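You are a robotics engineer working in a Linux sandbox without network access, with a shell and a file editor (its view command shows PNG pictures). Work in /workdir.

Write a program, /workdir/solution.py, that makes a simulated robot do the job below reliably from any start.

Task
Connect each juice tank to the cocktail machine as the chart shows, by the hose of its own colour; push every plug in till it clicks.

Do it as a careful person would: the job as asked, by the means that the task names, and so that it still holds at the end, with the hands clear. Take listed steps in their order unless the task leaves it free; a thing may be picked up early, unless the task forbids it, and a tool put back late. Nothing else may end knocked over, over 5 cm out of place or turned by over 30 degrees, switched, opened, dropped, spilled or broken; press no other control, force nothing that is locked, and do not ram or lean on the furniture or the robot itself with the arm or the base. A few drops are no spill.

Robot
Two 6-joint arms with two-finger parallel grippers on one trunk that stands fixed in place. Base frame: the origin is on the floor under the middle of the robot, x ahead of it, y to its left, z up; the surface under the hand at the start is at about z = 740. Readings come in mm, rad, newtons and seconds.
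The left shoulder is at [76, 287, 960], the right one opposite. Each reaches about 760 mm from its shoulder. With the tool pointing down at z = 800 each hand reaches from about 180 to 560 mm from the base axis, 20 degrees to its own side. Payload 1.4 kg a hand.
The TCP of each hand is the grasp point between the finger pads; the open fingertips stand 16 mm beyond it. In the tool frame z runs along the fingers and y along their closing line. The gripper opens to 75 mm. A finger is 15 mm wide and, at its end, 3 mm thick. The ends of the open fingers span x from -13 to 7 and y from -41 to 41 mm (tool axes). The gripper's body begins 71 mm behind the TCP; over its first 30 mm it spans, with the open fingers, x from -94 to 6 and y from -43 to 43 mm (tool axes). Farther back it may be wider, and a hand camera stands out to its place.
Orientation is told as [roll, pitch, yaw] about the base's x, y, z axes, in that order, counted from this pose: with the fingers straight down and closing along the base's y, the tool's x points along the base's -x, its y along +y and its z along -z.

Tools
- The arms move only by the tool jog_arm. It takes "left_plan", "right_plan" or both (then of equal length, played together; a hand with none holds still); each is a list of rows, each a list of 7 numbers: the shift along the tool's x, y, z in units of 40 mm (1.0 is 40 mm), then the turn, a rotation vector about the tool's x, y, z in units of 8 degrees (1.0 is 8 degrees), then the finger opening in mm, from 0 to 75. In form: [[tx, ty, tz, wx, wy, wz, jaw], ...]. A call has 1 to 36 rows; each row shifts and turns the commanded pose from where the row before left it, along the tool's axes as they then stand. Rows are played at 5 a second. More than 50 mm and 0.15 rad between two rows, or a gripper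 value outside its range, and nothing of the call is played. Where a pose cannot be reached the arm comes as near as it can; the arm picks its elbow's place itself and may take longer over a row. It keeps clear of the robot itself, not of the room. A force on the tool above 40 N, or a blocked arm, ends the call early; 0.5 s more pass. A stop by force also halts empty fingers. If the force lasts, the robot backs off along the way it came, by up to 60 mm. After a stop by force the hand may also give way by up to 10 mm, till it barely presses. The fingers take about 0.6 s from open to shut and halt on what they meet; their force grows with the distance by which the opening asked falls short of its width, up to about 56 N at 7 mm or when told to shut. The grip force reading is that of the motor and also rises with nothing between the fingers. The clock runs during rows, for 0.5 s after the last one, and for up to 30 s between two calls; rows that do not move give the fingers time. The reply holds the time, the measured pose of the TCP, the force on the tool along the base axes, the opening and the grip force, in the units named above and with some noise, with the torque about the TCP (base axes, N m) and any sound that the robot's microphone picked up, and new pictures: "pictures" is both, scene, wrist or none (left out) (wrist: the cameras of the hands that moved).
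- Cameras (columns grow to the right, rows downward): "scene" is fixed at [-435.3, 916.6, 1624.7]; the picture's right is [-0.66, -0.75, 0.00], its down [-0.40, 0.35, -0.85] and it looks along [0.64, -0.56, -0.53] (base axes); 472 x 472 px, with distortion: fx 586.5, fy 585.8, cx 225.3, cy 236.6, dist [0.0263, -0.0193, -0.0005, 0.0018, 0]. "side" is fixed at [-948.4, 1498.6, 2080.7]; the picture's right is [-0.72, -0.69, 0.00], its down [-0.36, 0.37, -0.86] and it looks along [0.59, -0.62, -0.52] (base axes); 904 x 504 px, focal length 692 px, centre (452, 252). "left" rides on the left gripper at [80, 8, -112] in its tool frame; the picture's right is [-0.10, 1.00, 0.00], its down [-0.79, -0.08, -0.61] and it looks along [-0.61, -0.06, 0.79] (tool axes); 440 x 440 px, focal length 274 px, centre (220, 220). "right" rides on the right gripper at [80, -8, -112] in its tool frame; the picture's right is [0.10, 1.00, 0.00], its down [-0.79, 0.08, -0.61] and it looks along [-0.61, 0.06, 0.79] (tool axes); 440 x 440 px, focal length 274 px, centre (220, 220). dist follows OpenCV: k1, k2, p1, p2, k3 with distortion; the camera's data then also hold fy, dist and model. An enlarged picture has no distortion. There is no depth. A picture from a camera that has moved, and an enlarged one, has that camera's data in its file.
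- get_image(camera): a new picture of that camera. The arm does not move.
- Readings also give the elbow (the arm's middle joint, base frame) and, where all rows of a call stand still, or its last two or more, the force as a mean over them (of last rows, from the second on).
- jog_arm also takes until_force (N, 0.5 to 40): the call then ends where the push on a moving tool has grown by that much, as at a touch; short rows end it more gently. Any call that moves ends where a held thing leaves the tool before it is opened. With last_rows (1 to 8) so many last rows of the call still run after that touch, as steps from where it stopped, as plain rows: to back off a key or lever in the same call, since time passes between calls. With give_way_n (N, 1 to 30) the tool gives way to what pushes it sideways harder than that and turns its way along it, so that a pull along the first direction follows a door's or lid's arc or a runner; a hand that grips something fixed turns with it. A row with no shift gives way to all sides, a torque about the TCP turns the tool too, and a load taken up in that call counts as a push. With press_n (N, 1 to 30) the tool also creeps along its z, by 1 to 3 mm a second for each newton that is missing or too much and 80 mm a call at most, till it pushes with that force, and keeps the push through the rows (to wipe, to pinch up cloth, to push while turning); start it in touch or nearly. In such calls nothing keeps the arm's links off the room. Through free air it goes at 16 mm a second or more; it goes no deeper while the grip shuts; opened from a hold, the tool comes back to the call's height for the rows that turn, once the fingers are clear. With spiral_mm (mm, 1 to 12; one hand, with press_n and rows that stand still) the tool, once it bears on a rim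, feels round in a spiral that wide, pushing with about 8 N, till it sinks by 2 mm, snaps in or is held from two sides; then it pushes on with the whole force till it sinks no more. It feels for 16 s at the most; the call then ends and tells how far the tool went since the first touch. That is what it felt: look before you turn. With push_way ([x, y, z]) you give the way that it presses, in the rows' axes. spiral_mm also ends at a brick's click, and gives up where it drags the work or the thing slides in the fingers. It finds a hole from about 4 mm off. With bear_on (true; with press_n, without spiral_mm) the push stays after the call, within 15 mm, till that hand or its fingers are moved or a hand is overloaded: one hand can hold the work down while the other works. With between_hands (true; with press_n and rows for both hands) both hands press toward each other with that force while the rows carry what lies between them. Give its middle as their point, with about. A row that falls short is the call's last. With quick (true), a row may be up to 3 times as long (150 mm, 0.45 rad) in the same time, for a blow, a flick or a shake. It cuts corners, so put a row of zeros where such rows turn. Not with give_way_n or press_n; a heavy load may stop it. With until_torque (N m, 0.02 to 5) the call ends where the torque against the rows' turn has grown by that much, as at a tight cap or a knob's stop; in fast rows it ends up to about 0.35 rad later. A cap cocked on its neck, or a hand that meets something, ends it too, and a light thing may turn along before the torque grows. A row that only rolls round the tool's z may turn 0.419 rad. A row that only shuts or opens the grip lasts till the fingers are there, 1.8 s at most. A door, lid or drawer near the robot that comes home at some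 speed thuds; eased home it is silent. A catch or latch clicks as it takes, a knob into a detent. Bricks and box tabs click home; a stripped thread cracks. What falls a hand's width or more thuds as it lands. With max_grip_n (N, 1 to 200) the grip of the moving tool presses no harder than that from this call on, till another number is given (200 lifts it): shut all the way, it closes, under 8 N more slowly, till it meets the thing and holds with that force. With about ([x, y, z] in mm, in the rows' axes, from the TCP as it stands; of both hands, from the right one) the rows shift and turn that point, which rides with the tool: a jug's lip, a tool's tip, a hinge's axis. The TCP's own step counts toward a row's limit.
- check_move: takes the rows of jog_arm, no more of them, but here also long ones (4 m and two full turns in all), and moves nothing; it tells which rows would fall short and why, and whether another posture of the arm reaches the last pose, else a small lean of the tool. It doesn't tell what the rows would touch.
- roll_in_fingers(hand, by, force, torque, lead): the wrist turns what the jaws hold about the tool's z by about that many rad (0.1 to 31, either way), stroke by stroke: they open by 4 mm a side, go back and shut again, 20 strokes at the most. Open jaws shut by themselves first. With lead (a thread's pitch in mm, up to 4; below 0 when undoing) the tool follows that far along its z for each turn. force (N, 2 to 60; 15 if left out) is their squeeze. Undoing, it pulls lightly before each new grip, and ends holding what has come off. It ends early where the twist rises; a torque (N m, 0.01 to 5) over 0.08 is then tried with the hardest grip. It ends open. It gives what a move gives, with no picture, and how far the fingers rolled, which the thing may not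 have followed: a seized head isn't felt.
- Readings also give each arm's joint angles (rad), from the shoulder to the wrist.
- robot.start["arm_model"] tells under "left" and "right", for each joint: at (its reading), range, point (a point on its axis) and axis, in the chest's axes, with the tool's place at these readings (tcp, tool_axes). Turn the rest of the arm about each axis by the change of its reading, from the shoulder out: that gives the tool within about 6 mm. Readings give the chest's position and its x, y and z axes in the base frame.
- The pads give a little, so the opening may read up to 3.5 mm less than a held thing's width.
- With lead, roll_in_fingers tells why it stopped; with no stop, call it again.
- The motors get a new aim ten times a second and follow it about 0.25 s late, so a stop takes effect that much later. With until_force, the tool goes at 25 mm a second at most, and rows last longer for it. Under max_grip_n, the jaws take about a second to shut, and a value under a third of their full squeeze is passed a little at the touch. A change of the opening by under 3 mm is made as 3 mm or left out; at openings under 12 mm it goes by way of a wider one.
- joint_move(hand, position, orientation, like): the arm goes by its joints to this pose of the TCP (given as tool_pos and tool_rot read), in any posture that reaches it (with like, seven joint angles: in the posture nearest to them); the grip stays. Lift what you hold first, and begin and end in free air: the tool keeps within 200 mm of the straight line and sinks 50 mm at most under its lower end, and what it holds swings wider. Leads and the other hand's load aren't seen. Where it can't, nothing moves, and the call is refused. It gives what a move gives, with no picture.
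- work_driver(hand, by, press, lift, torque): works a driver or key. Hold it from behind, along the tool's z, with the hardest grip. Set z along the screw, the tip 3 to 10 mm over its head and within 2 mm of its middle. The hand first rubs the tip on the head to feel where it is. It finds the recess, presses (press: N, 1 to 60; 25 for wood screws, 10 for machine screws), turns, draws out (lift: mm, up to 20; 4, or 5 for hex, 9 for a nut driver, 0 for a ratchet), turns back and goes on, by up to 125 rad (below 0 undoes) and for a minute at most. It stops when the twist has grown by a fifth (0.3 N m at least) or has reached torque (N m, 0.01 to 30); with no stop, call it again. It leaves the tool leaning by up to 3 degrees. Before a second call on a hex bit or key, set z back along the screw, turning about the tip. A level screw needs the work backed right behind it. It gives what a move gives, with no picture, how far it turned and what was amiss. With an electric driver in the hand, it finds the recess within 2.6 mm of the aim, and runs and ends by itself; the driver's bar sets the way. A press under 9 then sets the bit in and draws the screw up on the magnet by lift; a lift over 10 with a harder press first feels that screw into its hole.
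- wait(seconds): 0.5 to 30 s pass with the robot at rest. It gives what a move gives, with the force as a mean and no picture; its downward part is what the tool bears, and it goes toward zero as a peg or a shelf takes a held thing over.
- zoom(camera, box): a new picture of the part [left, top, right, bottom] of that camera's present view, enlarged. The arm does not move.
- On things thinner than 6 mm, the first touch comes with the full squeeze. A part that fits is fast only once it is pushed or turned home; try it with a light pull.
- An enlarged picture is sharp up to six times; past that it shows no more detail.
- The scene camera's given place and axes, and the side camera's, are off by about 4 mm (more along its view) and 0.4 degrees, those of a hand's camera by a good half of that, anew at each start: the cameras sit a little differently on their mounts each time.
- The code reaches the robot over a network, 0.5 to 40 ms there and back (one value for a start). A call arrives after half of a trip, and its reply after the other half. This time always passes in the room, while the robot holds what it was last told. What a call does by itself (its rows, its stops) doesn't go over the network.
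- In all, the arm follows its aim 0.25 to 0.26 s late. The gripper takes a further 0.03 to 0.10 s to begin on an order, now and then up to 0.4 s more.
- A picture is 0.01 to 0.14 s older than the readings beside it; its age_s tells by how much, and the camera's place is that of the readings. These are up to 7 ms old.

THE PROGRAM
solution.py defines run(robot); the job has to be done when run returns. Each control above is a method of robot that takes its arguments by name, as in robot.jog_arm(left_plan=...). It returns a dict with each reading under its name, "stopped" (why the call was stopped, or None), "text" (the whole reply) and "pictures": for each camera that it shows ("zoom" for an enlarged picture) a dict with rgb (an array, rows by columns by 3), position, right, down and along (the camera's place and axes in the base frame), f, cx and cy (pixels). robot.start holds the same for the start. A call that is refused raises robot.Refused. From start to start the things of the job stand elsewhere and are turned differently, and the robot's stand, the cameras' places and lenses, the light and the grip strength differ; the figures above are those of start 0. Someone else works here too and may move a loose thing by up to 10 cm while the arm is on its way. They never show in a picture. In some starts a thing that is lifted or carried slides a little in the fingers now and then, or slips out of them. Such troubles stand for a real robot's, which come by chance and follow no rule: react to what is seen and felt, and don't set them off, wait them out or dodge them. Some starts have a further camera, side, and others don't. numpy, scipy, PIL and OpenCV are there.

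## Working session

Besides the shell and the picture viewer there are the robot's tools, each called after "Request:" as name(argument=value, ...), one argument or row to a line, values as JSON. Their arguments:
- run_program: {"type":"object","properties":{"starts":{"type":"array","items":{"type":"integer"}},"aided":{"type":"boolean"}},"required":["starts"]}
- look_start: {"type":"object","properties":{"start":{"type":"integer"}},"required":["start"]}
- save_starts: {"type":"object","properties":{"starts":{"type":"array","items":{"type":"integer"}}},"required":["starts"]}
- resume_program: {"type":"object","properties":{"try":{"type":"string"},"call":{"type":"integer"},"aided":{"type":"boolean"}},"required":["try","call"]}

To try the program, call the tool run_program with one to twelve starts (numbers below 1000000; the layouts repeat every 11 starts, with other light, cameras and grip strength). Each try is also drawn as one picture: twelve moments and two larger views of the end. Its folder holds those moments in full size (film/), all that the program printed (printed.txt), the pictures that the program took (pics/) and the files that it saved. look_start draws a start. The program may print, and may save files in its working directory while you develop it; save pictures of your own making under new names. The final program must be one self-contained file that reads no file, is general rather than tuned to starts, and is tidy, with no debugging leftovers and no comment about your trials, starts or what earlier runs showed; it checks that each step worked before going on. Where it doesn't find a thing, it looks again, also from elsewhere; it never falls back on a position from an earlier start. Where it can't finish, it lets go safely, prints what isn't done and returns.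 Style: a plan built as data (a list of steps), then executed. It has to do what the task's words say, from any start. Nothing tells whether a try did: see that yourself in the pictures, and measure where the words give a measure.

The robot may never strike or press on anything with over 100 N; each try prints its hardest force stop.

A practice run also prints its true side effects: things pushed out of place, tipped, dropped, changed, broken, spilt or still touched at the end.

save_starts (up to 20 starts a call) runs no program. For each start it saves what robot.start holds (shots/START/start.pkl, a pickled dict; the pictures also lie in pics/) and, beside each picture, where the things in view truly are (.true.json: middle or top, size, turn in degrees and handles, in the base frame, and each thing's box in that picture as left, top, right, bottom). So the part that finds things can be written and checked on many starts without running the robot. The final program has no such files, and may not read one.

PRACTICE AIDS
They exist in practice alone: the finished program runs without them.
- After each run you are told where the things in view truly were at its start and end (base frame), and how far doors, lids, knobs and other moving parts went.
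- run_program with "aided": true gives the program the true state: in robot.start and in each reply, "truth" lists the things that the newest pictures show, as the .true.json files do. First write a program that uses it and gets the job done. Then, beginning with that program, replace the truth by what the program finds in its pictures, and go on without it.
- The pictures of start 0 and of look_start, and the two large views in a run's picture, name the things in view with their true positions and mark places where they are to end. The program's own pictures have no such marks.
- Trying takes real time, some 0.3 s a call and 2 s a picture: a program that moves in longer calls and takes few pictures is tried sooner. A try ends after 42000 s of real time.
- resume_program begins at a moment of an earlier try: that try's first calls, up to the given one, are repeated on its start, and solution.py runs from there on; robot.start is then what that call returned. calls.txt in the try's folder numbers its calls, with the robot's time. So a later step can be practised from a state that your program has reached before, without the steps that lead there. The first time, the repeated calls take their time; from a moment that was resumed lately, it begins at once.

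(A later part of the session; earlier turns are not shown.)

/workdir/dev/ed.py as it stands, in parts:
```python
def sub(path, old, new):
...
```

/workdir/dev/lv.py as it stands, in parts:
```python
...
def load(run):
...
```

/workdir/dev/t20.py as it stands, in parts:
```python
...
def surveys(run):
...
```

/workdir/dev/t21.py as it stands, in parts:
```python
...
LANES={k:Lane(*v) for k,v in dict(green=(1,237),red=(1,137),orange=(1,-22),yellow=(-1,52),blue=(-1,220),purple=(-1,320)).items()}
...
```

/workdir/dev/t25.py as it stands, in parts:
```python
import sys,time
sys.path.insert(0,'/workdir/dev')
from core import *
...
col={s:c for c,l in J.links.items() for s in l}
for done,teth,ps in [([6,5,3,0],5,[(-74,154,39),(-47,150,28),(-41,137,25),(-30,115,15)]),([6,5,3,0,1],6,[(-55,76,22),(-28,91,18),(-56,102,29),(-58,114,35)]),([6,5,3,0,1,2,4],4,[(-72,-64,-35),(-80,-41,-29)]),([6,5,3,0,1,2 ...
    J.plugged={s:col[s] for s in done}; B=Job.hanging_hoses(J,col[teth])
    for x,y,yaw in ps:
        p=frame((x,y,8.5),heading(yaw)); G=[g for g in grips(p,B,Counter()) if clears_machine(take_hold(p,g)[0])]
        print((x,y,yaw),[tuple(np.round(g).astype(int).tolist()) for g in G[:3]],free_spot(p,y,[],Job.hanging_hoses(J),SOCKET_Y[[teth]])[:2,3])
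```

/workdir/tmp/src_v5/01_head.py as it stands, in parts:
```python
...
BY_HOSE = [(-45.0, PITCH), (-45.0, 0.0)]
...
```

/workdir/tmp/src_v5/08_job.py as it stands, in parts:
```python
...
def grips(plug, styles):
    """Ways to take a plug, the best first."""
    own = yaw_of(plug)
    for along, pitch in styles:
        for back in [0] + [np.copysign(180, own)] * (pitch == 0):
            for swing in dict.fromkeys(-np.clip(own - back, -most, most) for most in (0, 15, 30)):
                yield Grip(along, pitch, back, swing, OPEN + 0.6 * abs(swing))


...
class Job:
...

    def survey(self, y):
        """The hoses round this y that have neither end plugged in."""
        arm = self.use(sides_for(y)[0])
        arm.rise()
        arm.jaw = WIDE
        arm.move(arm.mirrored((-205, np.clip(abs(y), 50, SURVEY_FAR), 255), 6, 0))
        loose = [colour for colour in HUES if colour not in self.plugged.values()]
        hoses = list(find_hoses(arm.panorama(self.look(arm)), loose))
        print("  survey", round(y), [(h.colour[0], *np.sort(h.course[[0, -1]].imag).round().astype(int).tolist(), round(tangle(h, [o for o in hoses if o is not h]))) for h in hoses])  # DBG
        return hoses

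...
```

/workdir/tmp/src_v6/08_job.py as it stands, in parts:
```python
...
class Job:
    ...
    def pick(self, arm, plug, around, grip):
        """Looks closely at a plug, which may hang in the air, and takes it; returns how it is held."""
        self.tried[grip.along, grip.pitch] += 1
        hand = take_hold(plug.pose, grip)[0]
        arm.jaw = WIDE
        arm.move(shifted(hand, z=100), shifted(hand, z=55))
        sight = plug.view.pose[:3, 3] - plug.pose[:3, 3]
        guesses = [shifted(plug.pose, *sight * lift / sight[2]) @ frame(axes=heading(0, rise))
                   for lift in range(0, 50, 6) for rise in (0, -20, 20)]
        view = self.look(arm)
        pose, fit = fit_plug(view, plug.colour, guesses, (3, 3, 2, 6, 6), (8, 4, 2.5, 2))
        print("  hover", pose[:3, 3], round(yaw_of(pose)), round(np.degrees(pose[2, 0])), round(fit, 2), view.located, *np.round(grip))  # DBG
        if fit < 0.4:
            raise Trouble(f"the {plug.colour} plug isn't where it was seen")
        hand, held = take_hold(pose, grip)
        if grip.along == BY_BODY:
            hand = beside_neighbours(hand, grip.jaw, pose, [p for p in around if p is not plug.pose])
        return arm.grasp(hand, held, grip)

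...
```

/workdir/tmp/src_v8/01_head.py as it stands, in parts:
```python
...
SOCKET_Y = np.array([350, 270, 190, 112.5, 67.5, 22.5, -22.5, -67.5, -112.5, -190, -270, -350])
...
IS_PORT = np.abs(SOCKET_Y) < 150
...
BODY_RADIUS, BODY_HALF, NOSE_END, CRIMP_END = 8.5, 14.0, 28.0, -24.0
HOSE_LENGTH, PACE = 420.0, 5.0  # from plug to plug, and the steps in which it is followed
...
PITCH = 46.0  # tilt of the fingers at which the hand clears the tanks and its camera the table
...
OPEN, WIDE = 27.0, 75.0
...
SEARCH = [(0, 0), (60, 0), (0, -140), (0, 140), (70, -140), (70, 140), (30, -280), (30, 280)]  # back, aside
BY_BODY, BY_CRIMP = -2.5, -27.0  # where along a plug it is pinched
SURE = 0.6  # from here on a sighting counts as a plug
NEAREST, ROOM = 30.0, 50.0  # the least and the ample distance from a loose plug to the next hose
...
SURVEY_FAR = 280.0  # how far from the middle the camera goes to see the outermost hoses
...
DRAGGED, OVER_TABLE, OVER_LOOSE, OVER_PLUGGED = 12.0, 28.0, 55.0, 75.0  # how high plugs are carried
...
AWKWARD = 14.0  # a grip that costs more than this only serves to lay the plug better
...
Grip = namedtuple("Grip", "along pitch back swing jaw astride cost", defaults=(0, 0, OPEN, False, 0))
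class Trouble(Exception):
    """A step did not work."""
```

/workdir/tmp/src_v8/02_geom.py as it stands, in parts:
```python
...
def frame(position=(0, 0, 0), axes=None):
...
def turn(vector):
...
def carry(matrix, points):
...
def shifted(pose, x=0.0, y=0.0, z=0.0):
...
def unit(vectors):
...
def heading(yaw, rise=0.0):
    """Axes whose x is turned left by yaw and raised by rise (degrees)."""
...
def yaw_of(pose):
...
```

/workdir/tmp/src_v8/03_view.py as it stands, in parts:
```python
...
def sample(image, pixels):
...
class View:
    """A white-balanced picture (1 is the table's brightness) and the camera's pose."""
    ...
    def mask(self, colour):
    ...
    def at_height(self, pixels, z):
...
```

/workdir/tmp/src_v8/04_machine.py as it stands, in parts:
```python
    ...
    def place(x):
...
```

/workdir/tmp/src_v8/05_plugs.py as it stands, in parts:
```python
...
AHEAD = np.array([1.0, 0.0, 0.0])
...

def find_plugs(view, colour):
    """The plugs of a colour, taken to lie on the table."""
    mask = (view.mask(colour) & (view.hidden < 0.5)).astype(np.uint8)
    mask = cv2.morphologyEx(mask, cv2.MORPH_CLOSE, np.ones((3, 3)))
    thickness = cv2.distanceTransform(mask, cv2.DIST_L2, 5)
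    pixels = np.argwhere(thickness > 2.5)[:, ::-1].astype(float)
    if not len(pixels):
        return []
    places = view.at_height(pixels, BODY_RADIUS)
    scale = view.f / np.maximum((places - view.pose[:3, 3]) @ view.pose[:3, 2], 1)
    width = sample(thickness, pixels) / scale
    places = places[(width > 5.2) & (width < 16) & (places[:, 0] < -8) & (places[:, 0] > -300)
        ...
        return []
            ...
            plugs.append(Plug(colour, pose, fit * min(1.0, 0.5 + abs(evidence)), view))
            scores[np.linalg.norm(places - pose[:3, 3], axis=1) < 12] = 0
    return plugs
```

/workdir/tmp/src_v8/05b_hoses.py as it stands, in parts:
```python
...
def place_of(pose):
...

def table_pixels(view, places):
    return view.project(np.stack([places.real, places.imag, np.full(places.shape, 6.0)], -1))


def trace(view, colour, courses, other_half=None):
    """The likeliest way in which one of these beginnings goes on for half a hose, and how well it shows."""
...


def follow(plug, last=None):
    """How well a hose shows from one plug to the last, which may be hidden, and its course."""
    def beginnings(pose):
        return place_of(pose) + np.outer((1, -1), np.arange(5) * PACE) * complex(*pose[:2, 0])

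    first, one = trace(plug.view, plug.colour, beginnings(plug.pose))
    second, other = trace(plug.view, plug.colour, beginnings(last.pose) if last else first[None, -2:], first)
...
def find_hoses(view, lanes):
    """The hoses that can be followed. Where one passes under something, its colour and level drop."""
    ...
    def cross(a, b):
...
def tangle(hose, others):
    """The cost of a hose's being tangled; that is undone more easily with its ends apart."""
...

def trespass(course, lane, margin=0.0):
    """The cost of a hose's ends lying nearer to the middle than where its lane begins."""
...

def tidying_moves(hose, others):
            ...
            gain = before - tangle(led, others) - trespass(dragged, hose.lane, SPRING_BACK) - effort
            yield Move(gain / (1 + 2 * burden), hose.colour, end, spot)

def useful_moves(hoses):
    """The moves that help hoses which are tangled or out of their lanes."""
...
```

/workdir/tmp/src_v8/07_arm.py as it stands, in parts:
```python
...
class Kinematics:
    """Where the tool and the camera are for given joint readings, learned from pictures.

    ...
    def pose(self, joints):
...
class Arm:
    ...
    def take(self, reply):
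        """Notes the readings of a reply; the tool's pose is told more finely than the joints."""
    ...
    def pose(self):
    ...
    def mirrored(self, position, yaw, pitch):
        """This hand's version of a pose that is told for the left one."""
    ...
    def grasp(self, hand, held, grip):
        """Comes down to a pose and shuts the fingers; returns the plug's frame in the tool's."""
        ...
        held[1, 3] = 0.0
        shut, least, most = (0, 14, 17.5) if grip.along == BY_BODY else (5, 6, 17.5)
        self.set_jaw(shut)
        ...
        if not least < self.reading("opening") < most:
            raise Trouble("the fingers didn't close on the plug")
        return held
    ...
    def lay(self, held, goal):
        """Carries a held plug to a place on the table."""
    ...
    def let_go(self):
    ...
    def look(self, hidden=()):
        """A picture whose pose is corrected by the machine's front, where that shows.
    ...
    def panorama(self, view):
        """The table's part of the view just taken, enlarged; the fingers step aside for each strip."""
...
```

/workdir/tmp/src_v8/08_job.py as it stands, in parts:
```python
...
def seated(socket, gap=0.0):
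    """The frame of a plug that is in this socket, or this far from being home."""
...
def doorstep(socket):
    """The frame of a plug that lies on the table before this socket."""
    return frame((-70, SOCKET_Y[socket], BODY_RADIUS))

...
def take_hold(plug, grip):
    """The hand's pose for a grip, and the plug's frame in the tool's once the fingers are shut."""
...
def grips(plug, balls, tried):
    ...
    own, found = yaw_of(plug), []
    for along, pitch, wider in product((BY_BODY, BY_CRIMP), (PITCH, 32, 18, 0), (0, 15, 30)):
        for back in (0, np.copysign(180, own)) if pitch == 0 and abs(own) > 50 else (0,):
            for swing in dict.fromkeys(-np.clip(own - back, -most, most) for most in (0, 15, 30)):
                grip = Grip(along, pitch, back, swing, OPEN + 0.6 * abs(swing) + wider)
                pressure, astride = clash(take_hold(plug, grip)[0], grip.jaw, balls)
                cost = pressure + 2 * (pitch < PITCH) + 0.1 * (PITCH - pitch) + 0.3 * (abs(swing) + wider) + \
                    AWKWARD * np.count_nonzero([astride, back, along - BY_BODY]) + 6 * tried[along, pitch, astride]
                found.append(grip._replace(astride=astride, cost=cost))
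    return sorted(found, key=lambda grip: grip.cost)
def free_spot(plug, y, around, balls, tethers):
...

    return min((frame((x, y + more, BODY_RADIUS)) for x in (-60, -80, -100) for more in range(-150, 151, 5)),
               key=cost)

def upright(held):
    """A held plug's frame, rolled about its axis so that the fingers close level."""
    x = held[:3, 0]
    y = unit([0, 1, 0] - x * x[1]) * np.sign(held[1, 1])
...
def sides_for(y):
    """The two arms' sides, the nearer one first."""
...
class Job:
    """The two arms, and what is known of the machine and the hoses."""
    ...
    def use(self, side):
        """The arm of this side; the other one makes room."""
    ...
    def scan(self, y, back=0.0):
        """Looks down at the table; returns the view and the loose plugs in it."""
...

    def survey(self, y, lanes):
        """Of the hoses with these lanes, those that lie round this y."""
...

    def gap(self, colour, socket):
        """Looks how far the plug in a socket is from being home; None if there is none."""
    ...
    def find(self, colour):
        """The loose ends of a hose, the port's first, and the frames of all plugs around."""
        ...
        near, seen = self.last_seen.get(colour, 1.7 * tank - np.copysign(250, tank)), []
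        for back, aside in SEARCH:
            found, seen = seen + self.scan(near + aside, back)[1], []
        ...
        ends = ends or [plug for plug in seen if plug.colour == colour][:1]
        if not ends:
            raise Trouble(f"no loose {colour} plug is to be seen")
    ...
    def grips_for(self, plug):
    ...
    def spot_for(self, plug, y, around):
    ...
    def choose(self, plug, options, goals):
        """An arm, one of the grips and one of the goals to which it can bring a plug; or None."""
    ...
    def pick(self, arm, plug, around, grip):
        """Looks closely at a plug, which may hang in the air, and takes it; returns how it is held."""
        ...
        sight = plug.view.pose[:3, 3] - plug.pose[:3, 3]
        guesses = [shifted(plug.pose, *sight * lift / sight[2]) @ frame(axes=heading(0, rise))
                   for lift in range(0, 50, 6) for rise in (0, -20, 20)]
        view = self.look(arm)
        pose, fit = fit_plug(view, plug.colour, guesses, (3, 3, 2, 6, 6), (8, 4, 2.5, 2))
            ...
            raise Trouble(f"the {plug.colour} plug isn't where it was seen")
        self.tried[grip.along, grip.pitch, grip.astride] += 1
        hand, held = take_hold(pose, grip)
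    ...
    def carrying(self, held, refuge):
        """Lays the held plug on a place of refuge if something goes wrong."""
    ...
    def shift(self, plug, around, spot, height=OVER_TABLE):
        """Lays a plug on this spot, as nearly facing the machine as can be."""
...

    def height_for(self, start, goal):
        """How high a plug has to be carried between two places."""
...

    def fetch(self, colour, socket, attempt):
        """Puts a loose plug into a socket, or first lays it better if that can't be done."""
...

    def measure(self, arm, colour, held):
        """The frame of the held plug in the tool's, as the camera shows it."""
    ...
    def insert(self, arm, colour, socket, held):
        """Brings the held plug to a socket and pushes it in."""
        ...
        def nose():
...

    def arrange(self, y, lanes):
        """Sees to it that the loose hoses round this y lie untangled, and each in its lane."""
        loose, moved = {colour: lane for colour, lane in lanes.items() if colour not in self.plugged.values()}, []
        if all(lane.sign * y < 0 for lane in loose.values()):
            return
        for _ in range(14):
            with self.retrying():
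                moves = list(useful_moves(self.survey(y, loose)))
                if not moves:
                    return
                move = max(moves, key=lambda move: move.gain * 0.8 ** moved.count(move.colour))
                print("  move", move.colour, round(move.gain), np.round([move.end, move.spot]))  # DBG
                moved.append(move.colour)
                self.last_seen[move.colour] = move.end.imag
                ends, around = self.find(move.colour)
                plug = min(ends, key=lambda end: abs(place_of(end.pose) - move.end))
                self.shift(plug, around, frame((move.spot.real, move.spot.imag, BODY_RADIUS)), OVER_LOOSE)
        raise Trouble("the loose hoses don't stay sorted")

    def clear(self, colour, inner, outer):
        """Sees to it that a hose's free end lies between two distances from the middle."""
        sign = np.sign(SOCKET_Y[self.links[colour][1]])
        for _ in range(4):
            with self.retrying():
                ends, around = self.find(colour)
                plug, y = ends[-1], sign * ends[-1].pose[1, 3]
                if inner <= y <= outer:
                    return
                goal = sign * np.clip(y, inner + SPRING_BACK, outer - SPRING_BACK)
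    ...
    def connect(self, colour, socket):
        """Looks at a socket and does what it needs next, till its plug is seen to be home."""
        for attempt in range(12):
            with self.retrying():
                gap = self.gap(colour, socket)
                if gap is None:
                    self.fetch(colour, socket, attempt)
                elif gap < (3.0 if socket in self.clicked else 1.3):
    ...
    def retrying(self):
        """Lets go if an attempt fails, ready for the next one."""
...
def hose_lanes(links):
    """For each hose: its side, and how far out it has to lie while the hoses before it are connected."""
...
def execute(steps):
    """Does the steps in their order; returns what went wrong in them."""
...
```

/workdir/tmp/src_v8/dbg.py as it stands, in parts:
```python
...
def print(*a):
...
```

View /workdir/tmp/a.png

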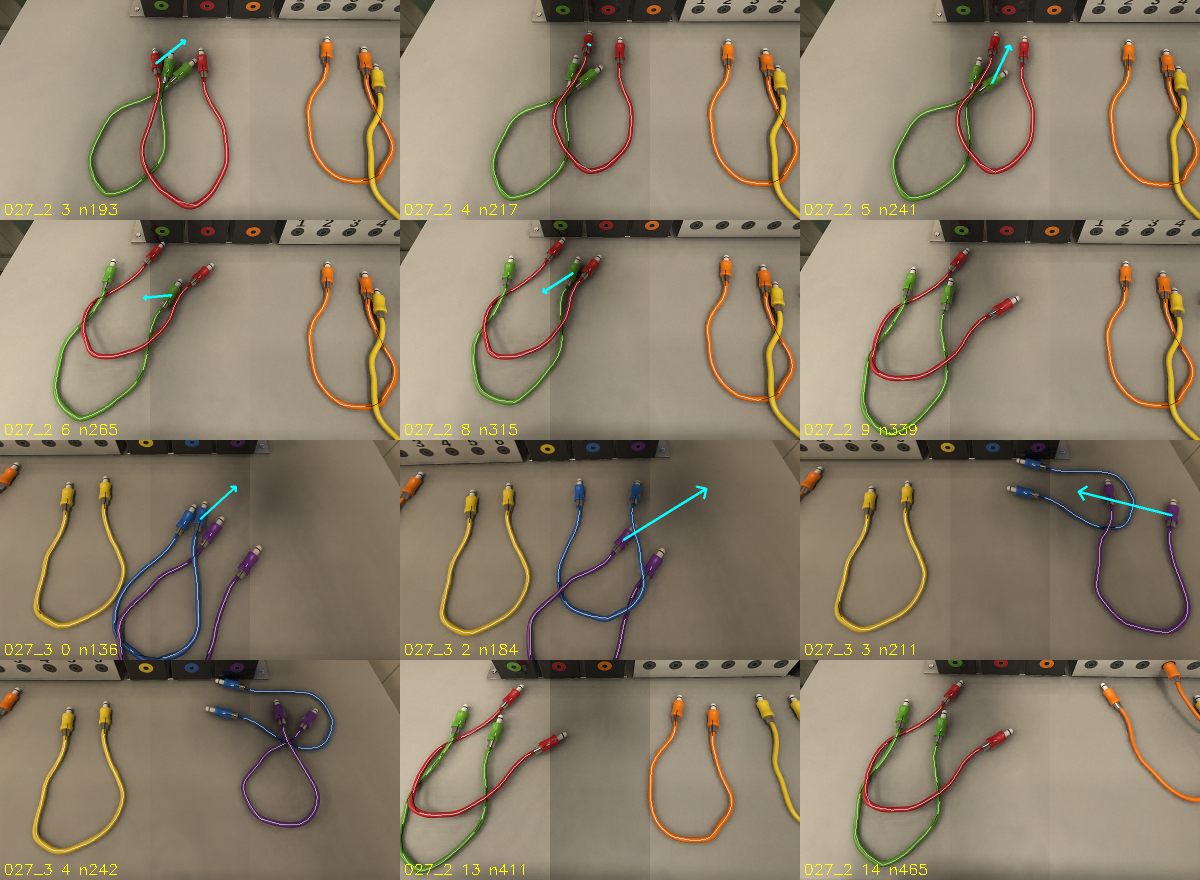

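```bash
cd /workdir && cat >> dev/ed.py <<'EOF'
def cut(path,a,b,new):
    s=open(path).read(); i=s.index(a); j=s.index(b,i) if b else len(s)
    open(path,'w').write(s[:i]+new+s[j:])
EOF
cat > /tmp/e.py <<'EOF'
import sys; sys.path.insert(0,'/workdir/dev')
from ed import sub,cut
J='src/08_job.py'; A='src/07_arm.py'; H='src/01_head.py'; P='src/05_plugs.py'; S='src/05b_hoses.py'
# perched plugs
sub(P,'''def find_plugs(view, colour):
    """The plugs of a colour, taken to lie on the table."""''','''def find_plugs(view, colour, height=BODY_RADIUS):
    """The plugs of a colour, taken to lie at this height."""''')
sub(P,'view.at_height(pixels, BODY_RADIUS)','view.at_height(pixels, height)')
sub(P,'''            scores[np.linalg.norm(places - pose[:3, 3], axis=1) < 12] = 0
    return plugs
''','''            scores[np.linalg.norm(places - pose[:3, 3], axis=1) < 12] = 0
    return plugs


def distinct(sightings):
    """One sighting of each plug, the surest first: those on one line of sight count as the same."""
    kept = []
    for plug in sorted(sightings, key=lambda plug: plug.pose[2, 3] / 200 - plug.sure):
        sight = unit(plug.pose[:3, 3] - plug.view.pose[:3, 3])
        if all(np.linalg.norm(np.cross(sight, other.pose[:3, 3] - plug.pose[:3, 3])) > 11 for other in kept):
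            kept.append(plug)
    return kept
''')
sub(H,'SURE = 0.6','PERCHES = (30.0, 52.0)  # heights at which a plug may rest on hanging hoses\nSURE = 0.6')
cut(J,'        for back, aside in SEARCH:','        if not ends:','''
        def sure_ends():
            return [plug for plug in seen if plug.colour == colour and plug.sure > SURE][:wanted]

        for back, aside in SEARCH:
            view, lying = self.scan(near + aside, back)
            seen = distinct(seen + lying)
            if len(sure_ends()) < wanted:
                seen = distinct(seen + [plug for z in PERCHES for plug in find_plugs(view, colour, z)])
            if len(sure_ends()) == wanted:
                break
        ends = sure_ends() or [plug for plug in seen if plug.colour == colour][:1]
''')
sub(J,'''        guesses = [shifted(plug.pose, *sight * lift / sight[2]) @ frame(axes=heading(0, rise))
                   for lift in range(0, 50, 6) for rise in (0, -20, 20)]
''','''        lifts = sorted(np.arange(BODY_RADIUS, 63, 6) - plug.pose[2, 3], key=abs)
        guesses = [shifted(plug.pose, *sight * lift / sight[2]) @ frame(axes=heading(0, rise))
                   for lift in lifts for rise in (0, -20, 20)]
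''')
# hoses
sub(S,'''    def beginnings(pose):
        return place_of(pose) + np.outer((1, -1), np.arange(5) * PACE) * complex(*pose[:2, 0])

''','')
sub(S,'def trace(view','''def beginnings(plug):
    """The two ways in which a hose may begin at a plug: at its rear, or at what seemed its nose."""
    return place_of(plug) + np.outer((-1, 1), np.arange(5) * PACE) * complex(*plug[:2, 0])


def trace(view''')
sub(S,'def table_pixels(','''def lying_at(place, way=1):
    """The frame of a plug on the table that points this way."""
    return frame((place.real, place.imag, BODY_RADIUS), heading(np.angle(way, deg=True)))


def table_pixels(''')
sub(S,'(1 + 2 * burden)','(1 + 20 * burden)')
sub(S,'def trespass(','''def snares(hose, others):
    """Whether a hose lies round another one's plug, which it would drag along."""
    loop = np.c_[hose.course.real, hose.course.imag].astype(np.float32)
    return any(cv2.pointPolygonTest(loop, (end.real, end.imag), False) > 0
               for other in others if other is not hose for end in other.course[[0, -1]])


def trespass(''')
sub(H,'BY_BODY, BY_CRIMP = -2.5, -27.0  # where along a plug it is pinched','BY_BODY, BY_CRIMP, BY_HOSE = -2.5, -27.0, 0.0  # where along a plug, or a piece of hose, it is pinched')
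cut(J,'    def survey(','    def gap(','''    def survey(self, y):
        """A wide and sharp view of the hoses round this y."""
        arm = self.use(sides_for(y)[0])
        arm.rise()
        arm.jaw = WIDE
        arm.move(arm.mirrored((-205, np.clip(abs(y), 50, SURVEY_FAR), 255), 6, 0))
        return arm.panorama(self.look(arm))

''')
sub(J,'''    for along, pitch, wider in product((BY_BODY, BY_CRIMP), (PITCH, 32, 18, 0), (0, 15, 30)):''','''    for along, pitch in product((BY_BODY, BY_CRIMP), (PITCH, 32, 18, 0)):''')
sub(J,'OPEN + 0.6 * abs(swing) + wider)','OPEN + 0.6 * abs(swing))')
cut(J,'                cost = pressure + 2','                found.append','''                effort = 2 * (pitch < PITCH) + 0.1 * (PITCH - pitch) + 0.3 * abs(swing)
                oddity = AWKWARD * (2 * astride + bool(back) + (along == BY_CRIMP))
                cost = pressure + effort + oddity + 6 * tried[along, pitch]
''')
sub(J,'self.tried[grip.along, grip.pitch, grip.astride]','self.tried[grip.along, grip.pitch]')
sub(J,'    def height_for(','''    def tow(self, plug, back, slant):
        """Draws a plug back by a free piece of its hose, and leaves the hose at this slant at most."""
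        view = self.survey(carry(plug.pose, -100 * AHEAD)[1])
        course, score = trace(view, plug.colour, beginnings(plug.pose))
        if score < 0.45:
            raise Trouble(f"the {plug.colour} hose can't be followed")
        free = ~view.coloured | (cv2.blur(view.mask(plug.colour).astype(np.float32), (5, 5)) > 0)
        room = sample(cv2.distanceTransform(free.astype(np.uint8), cv2.DIST_L2, 5), table_pixels(view, course))
        i = max(range(18, 35), key=lambda i: min(room[i], 40) - 0.5 * abs(i - 28))
        way, chord = course[i - 2] - course[i + 2], course[0] - course[i]
        swing = np.exp(1j * (np.clip(np.angle(chord), *np.radians([-slant, slant])) - np.angle(chord)))
        piece = plug._replace(pose=lying_at(course[i], way))
        print("  tow", plug.colour, plug.pose[:2, 3].round(), i, course[i].round(), round(yaw_of(piece.pose)), round(float(room[i])), round(float(score), 2))  # DBG
        choice = self.choose(piece, [Grip(BY_HOSE, pitch) for pitch in (0, 18)],
                             [lying_at(course[0] - back - chord * swing, way * swing)])
        if not choice:
            raise Trouble(f"the {plug.colour} hose lies out of reach")
        arm, grip, goal = choice
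        hand, held = take_hold(piece.pose, grip)
        arm.move(shifted(hand, z=100))
        held = arm.grasp(hand, held, grip)
        arm.lift(held, OVER_TABLE)
        arm.lay(held, goal)
        arm.let_go()

    def height_for(''')
cut(J,'    def fetch(','    def measure(','''    def fetch(self, colour, socket, used):
        """Puts a loose plug into a socket, or else tries a remedy; used counts the remedies so far."""
        ends, around = self.find(colour)
        plug = ends[0 if IS_PORT[socket] else -1]
        spot = self.spot_for(plug, plug.pose[1, 3], around)
        options = [grip for grip in self.grips_for(plug) if grip.along == BY_BODY]
        most = AWKWARD + 3 * max(used.total() - 3, 0)
        choice = self.choose(plug, [grip for grip in options if grip.pitch == PITCH and grip.cost < most],
                             [doorstep(socket)])
        if choice:
            arm, grip, _ = choice
            held = self.pick(arm, plug, around, grip)
            with self.carrying(held, spot if colour in self.plugged.values() else doorstep(socket)):
                arm.lift(held, self.height_for(plug.pose, seated(socket)))
                self.insert(arm, colour, socket, held)
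            return
        x, covered = plug.pose[0, 3], options[0].cost > 1.6 * AWKWARD
        remedies = [(0 if x > -55 else 2.7, self.tow, np.clip(x + 85, 20, 60), 45),
                    (0.5 if covered else 3.2, self.sweep, spot),
                    (2.1 if covered else 1.1, self.shift, around, spot)]
        _, remedy, *arguments = min(remedies, key=lambda option: option[0] + used[option[1]])
        used[remedy] += 1
        remedy(plug, *arguments)

''')
sub(J,'''        for attempt in range(12):
''','''        used = Counter()
        for _ in range(14):
''')
sub(J,'self.fetch(colour, socket, attempt)','self.fetch(colour, socket, used)')
sub(J,'used.total()','sum(used.values())')
cut(J,'    def arrange(','    def clear(','''    def arrange(self, y, lanes):
        """Sees to it that the loose hoses round this y lie untangled, and each in its lane."""
        loose = {colour: lane for colour, lane in lanes.items() if colour not in self.plugged.values()}
        if all(lane.sign * y < 0 for lane in loose.values()):
            return
        moved, towed = Counter(), set()
        for _ in range(14):
            with self.retrying():
                hoses = list(find_hoses(self.survey(y), loose))
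                print("  survey", round(y), [(h.colour[0], *np.sort(h.course[[0, -1]].imag).round().astype(int).tolist(), round(tangle(h, [o for o in hoses if o is not h]))) for h in hoses])  # DBG
                self.last_seen |= {hose.colour: hose.course[[0, -1]].imag.mean() for hose in hoses}
                moves = list(useful_moves(hoses))
                snaring = [hose.colour for hose in hoses if hose.colour not in towed and snares(hose, hoses)]
                if moves:
                    move = max(moves, key=lambda move: move.gain * 0.6 ** moved[move.colour])
                    print("  move", move.colour, round(move.gain), np.round([move.end, move.spot]))  # DBG
                    moved[move.colour] += 1
                    ends, around = self.find(move.colour)
                    plug = min(ends, key=lambda end: abs(place_of(end.pose) - move.end))
                    self.shift(plug, around, lying_at(move.spot), OVER_LOOSE)
                elif snaring:
                    towed.add(snaring[0])
                    self.tow(self.find(snaring[0])[0][-1], 0, 0)
                else:
                    return
        raise Trouble("the loose hoses don't stay sorted")

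''')
sub(J,'''    return frame((-70, SOCKET_Y[socket], BODY_RADIUS))''','''    return lying_at(complex(-70, SOCKET_Y[socket]))''')
cut(J,'    return min((frame((x, y + more','\n\ndef upright','''    spots = [lying_at(complex(x, y + more)) for x in (-60, -80, -100) for more in range(-150, 151, 5)]
    return min(spots, key=cost)
''')
sub(A,"the fingers didn't close on the plug","the fingers didn't get their hold")
sub(A,'(5, 6, 17.5)','(3, 4.5, 17.5)')
EOF
python3 /tmp/e.py && ./build.sh && cat > dev/mkresume.py <<'EOF'
# mkresume.py RUN_START CALL 'plugged sockets' 'steps'  -> dev/x_resume.py
import sys,pickle,base64,numpy as np
r,n,plugged,steps=sys.argv[1],int(sys.argv[2]),sys.argv[3],sys.argv[4]
L=pickle.load(open(f'/workdir/runs/{r.replace("_","_start")}/log.pkl','rb'))
st=dict(L[0]['start']); st.pop('truth',None); st['pictures']={k:{a:b for a,b in v.items() if a!='rgb'} for k,v in st['pictures'].items()}
last={s:[e for e in L if e.get('side')==s and e['n']<=n][-1] for s in ('left','right')}
blob=base64.b64encode(pickle.dumps((st,{s:(e['learned'],e['eye']) for s,e in last.items()}))).decode()
open('/workdir/dev/x_resume.py','w').write(f'''
import base64
def main(robot):
    st,state=pickle.loads(base64.b64decode("{blob}"))
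    job=Job(type("R",(),dict(start=st)))
    reply=robot.wait(seconds=0.5)
    for s,a in job.arms.items():
        a.robot=robot; k=a.kinematics; k.learned=state[s][0]; k.mount=state[s][1]@frame(axes=turn(k.learned[16:]).T); k.doubt*=0.003; a.take(reply); a.aim=a.tool
    job.links=dict(green=(3,0),red=(5,1),orange=(6,2),yellow=(4,9),blue=(7,10),purple=(8,11))
    col={{s:c for c,l in job.links.items() for s in l}}
    job.plugged={{s:col[s] for s in [{plugged}]}}; job.clicked=set(job.plugged); lanes=hose_lanes(job.links)
    job.use("right")
    execute([{steps}])
''')
EOF
cat > dev/t28.py <<'EOF'
import sys,time
sys.path.insert(0,'/workdir/dev')
from lv import load
from t21 import *
def views(r,a,b):
    for e in load(r):
        if e['tag']=='look' and a<=e['n']<=b:
            v=View(e['picture'],e['white'],e['cam']); v.hidden=np.unpackbits(e['hidden'])[:440*440].reshape(440,440).astype(np.float32); v.n=e['n']; yield v
d=lambda P:[(*p.pose[:3,3].round().astype(int).tolist(),round(yaw_of(p.pose)),round(float(p.sure),1)) for p in P]
for c,a,b in [('yellow',703,735),('purple',1276,1305)]:
    for v in views('027_3',a,b):
        P=[p for z in (8.5,30,52) for p in find_plugs(v,c,z)]; print(v.n,len(P),d(distinct(P)))
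for r in ['027_2','027_3']:
    print(r,[(i,h.colour[0]) for i,v in enumerate(surveys(r)[:15]) for H in [list(find_hoses(v,LANES))] for h in H if snares(h,H)])
EOF
python3 dev/t28.py | cut -c1-150; sed -i 's/hanging_hoses(J,col\[teth\])/hanging_hoses(J)/; s/ if clears_machine(take_hold(p,g)\[0\])/ if g.along==BY_BODY/; s/G\[:3\]/G[:2]/; s/(-73,-197,-35)/(-73,-197,-35),(-76,-205,-39),(-68,-219,-42),(-77,-215,-45)/' dev/t25.py; python3 dev/t25.py | cut -c1-150; grep -n "SLIP" -A3 runs/027_start1/dbg.txt | tail -4 | cut -c1-60; sed -n '950,960p' runs/027_start1/calls.txt | cut -c1-80
```

```text
710 5 [(-70, -100, 8, -29, 1.0), (-50, 32, 52, -1, 0.9)]
717 4 [(-70, -99, 8, -28, 1.0), (-50, 31, 52, 11, 1.0)]
720 2 [(-70, -99, 8, -30, 1.0)]
723 3 [(-70, -99, 8, -30, 1.0), (-11, -198, 52, 67, 0.3)]
729 5 [(-70, -100, 8, -28, 1.0), (-50, 32, 52, 2, 1.0)]
735 3 [(-70, -99, 8, -29, 1.0), (-14, -197, 52, -107, 0.3)]
1278 0 []
1281 0 []
1284 4 [(-6, -113, 30, 2, 0.9), (-26, -81, 52, 36, 1.0)]
1287 1 [(-27, -126, 52, -1, 0.9)]
1290 2 [(-25, -81, 52, 33, 0.9), (-26, -112, 52, 0, 0.8)]
1293 0 []
1299 4 [(-5, -120, 30, 2, 0.8), (-9, -96, 30, 30, 0.7)]
027_2 [(3, 'r'), (4, 'r'), (5, 'r'), (6, 'r'), (7, 'r'), (8, 'r'), (9, 'r'), (13, 'r'), (14, 'r')]
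027_3 [(2, 'b'), (3, 'b'), (4, 'b'), (12, 'b'), (13, 'b'), (14, 'b')]
(-74, 154, 39) [(-2, 18, 0, 0, 27, 0, 5), (-2, 0, 0, 0, 27, 0, 7)] [-80. 174.]
(-47, 150, 28) [(-2, 0, 0, 0, 27, 0, 7), (-2, 18, 0, 0, 27, 0, 8)] [-80. 175.]
(-41, 137, 25) [(-2, 0, 0, 0, 27, 0, 52), (-2, 18, 0, 0, 27, 0, 52)] [-80. 177.]
(-30, 115, 15) [(-2, 46, 0, -15, 36, 1, 32), (-2, 32, 0, -15, 36, 1, 36)] [-80. 175.]
(-55, 76, 22) [(-2, 46, 0, 0, 27, 0, 0), (-2, 32, 0, 0, 27, 0, 3)] [-60.  71.]
(-28, 91, 18) [(-2, 46, 0, 0, 27, 0, 41), (-2, 32, 0, 0, 27, 0, 50)] [-60.  71.]
(-56, 102, 29) [(-2, 46, 0, -29, 44, 1, 38), (-2, 46, 0, -15, 36, 1, 39)] [-80.  77.]
(-58, 114, 35) [(-2, 46, 0, -15, 36, 1, 36), (-2, 46, 0, -30, 45, 1, 37)] [-80.  79.]
(-72, -64, -35) [(-2, 46, 0, 0, 27, 0, 3), (-2, 32, 0, 0, 27, 0, 3)] [-80. -64.]
(-80, -41, -29) [(-2, 46, 0, 0, 27, 0, 9), (-2, 32, 0, 0, 27, 0, 13)] [-80. -66.]
(-73, -197, -35) [(-2, 46, 0, 15, 36, 1, 32), (-2, 32, 0, 15, 36, 1, 36)] [ -80. -227.]
(-76, -205, -39) [(-2, 0, 0, 0, 27, 0, 36), (-2, 46, 0, 30, 45, 1, 38)] [ -80. -225.]
(-68, -219, -42) [(-2, 0, 0, 0, 27, 0, 9), (-2, 46, 0, 0, 27, 0, 15)] [ -80. -224.]
(-77, -215, -45) [(-2, 0, 0, 0, 27, 0, 12), (-2, 32, 0, 0, 27, 0, 15)] [ -80. -225.]
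(-27, -184, -24) [(-2, 46, 0, 15, 36, 1, 32), (-2, 46, 0, 24, 41, 1, 35)] [ -80. -224.]
345:  SLIP at [ -64. -232.   73.]
346-  held [ 0.13  0.42  0.57  0.52 -0.1 ] 0.07 True [-2.85 
347-Trying again: the blue plug has slid in the fingers.
348-  scan -270 True [('b', -35, -197, -29, 1.0)]
950 1247.1 s wait
951 1247.1 s get_image
952 1247.2 s zoom
953 1248.6 s jog_arm
954 1250.1 s jog_arm
955 1252.8 s jog_arm
956 1253.8 s wait
957 1253.8 s get_image
958 1253.9 s zoom
959 1255.5 s jog_arm
960 1256.5 s wait
```

```bash
cd /workdir && wc -l src/*.py && cat build.sh && ls runs 2>/dev/null | tail -5; ls
```

```text
   83 src/01_head.py
   69 src/02_geom.py
  122 src/03_view.py
  101 src/04_machine.py
  138 src/05_plugs.py
  144 src/05b_hoses.py
   81 src/06_chart.py
  403 src/07_arm.py
  601 src/08_job.py
   36 src/dbg.py
 1778 total
#!/bin/bash
# usage: build.sh [experiment.py]
cd /workdir
cat src/0*.py > dev/core.py; cat src/dbg.py >> dev/core.py
if [ -n "$1" ]; then cat dev/core.py $1 > solution.py; else sed 's/^def run(robot):$/def main(robot):/' src/0*.py > solution.py; cat src/dbg.py >> solution.py; fi
027_start5
027_start6
027_start7
027_start8
027_start9
build.sh
dev
pics
runs
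shots
solution.py
src
start0
tmp
```

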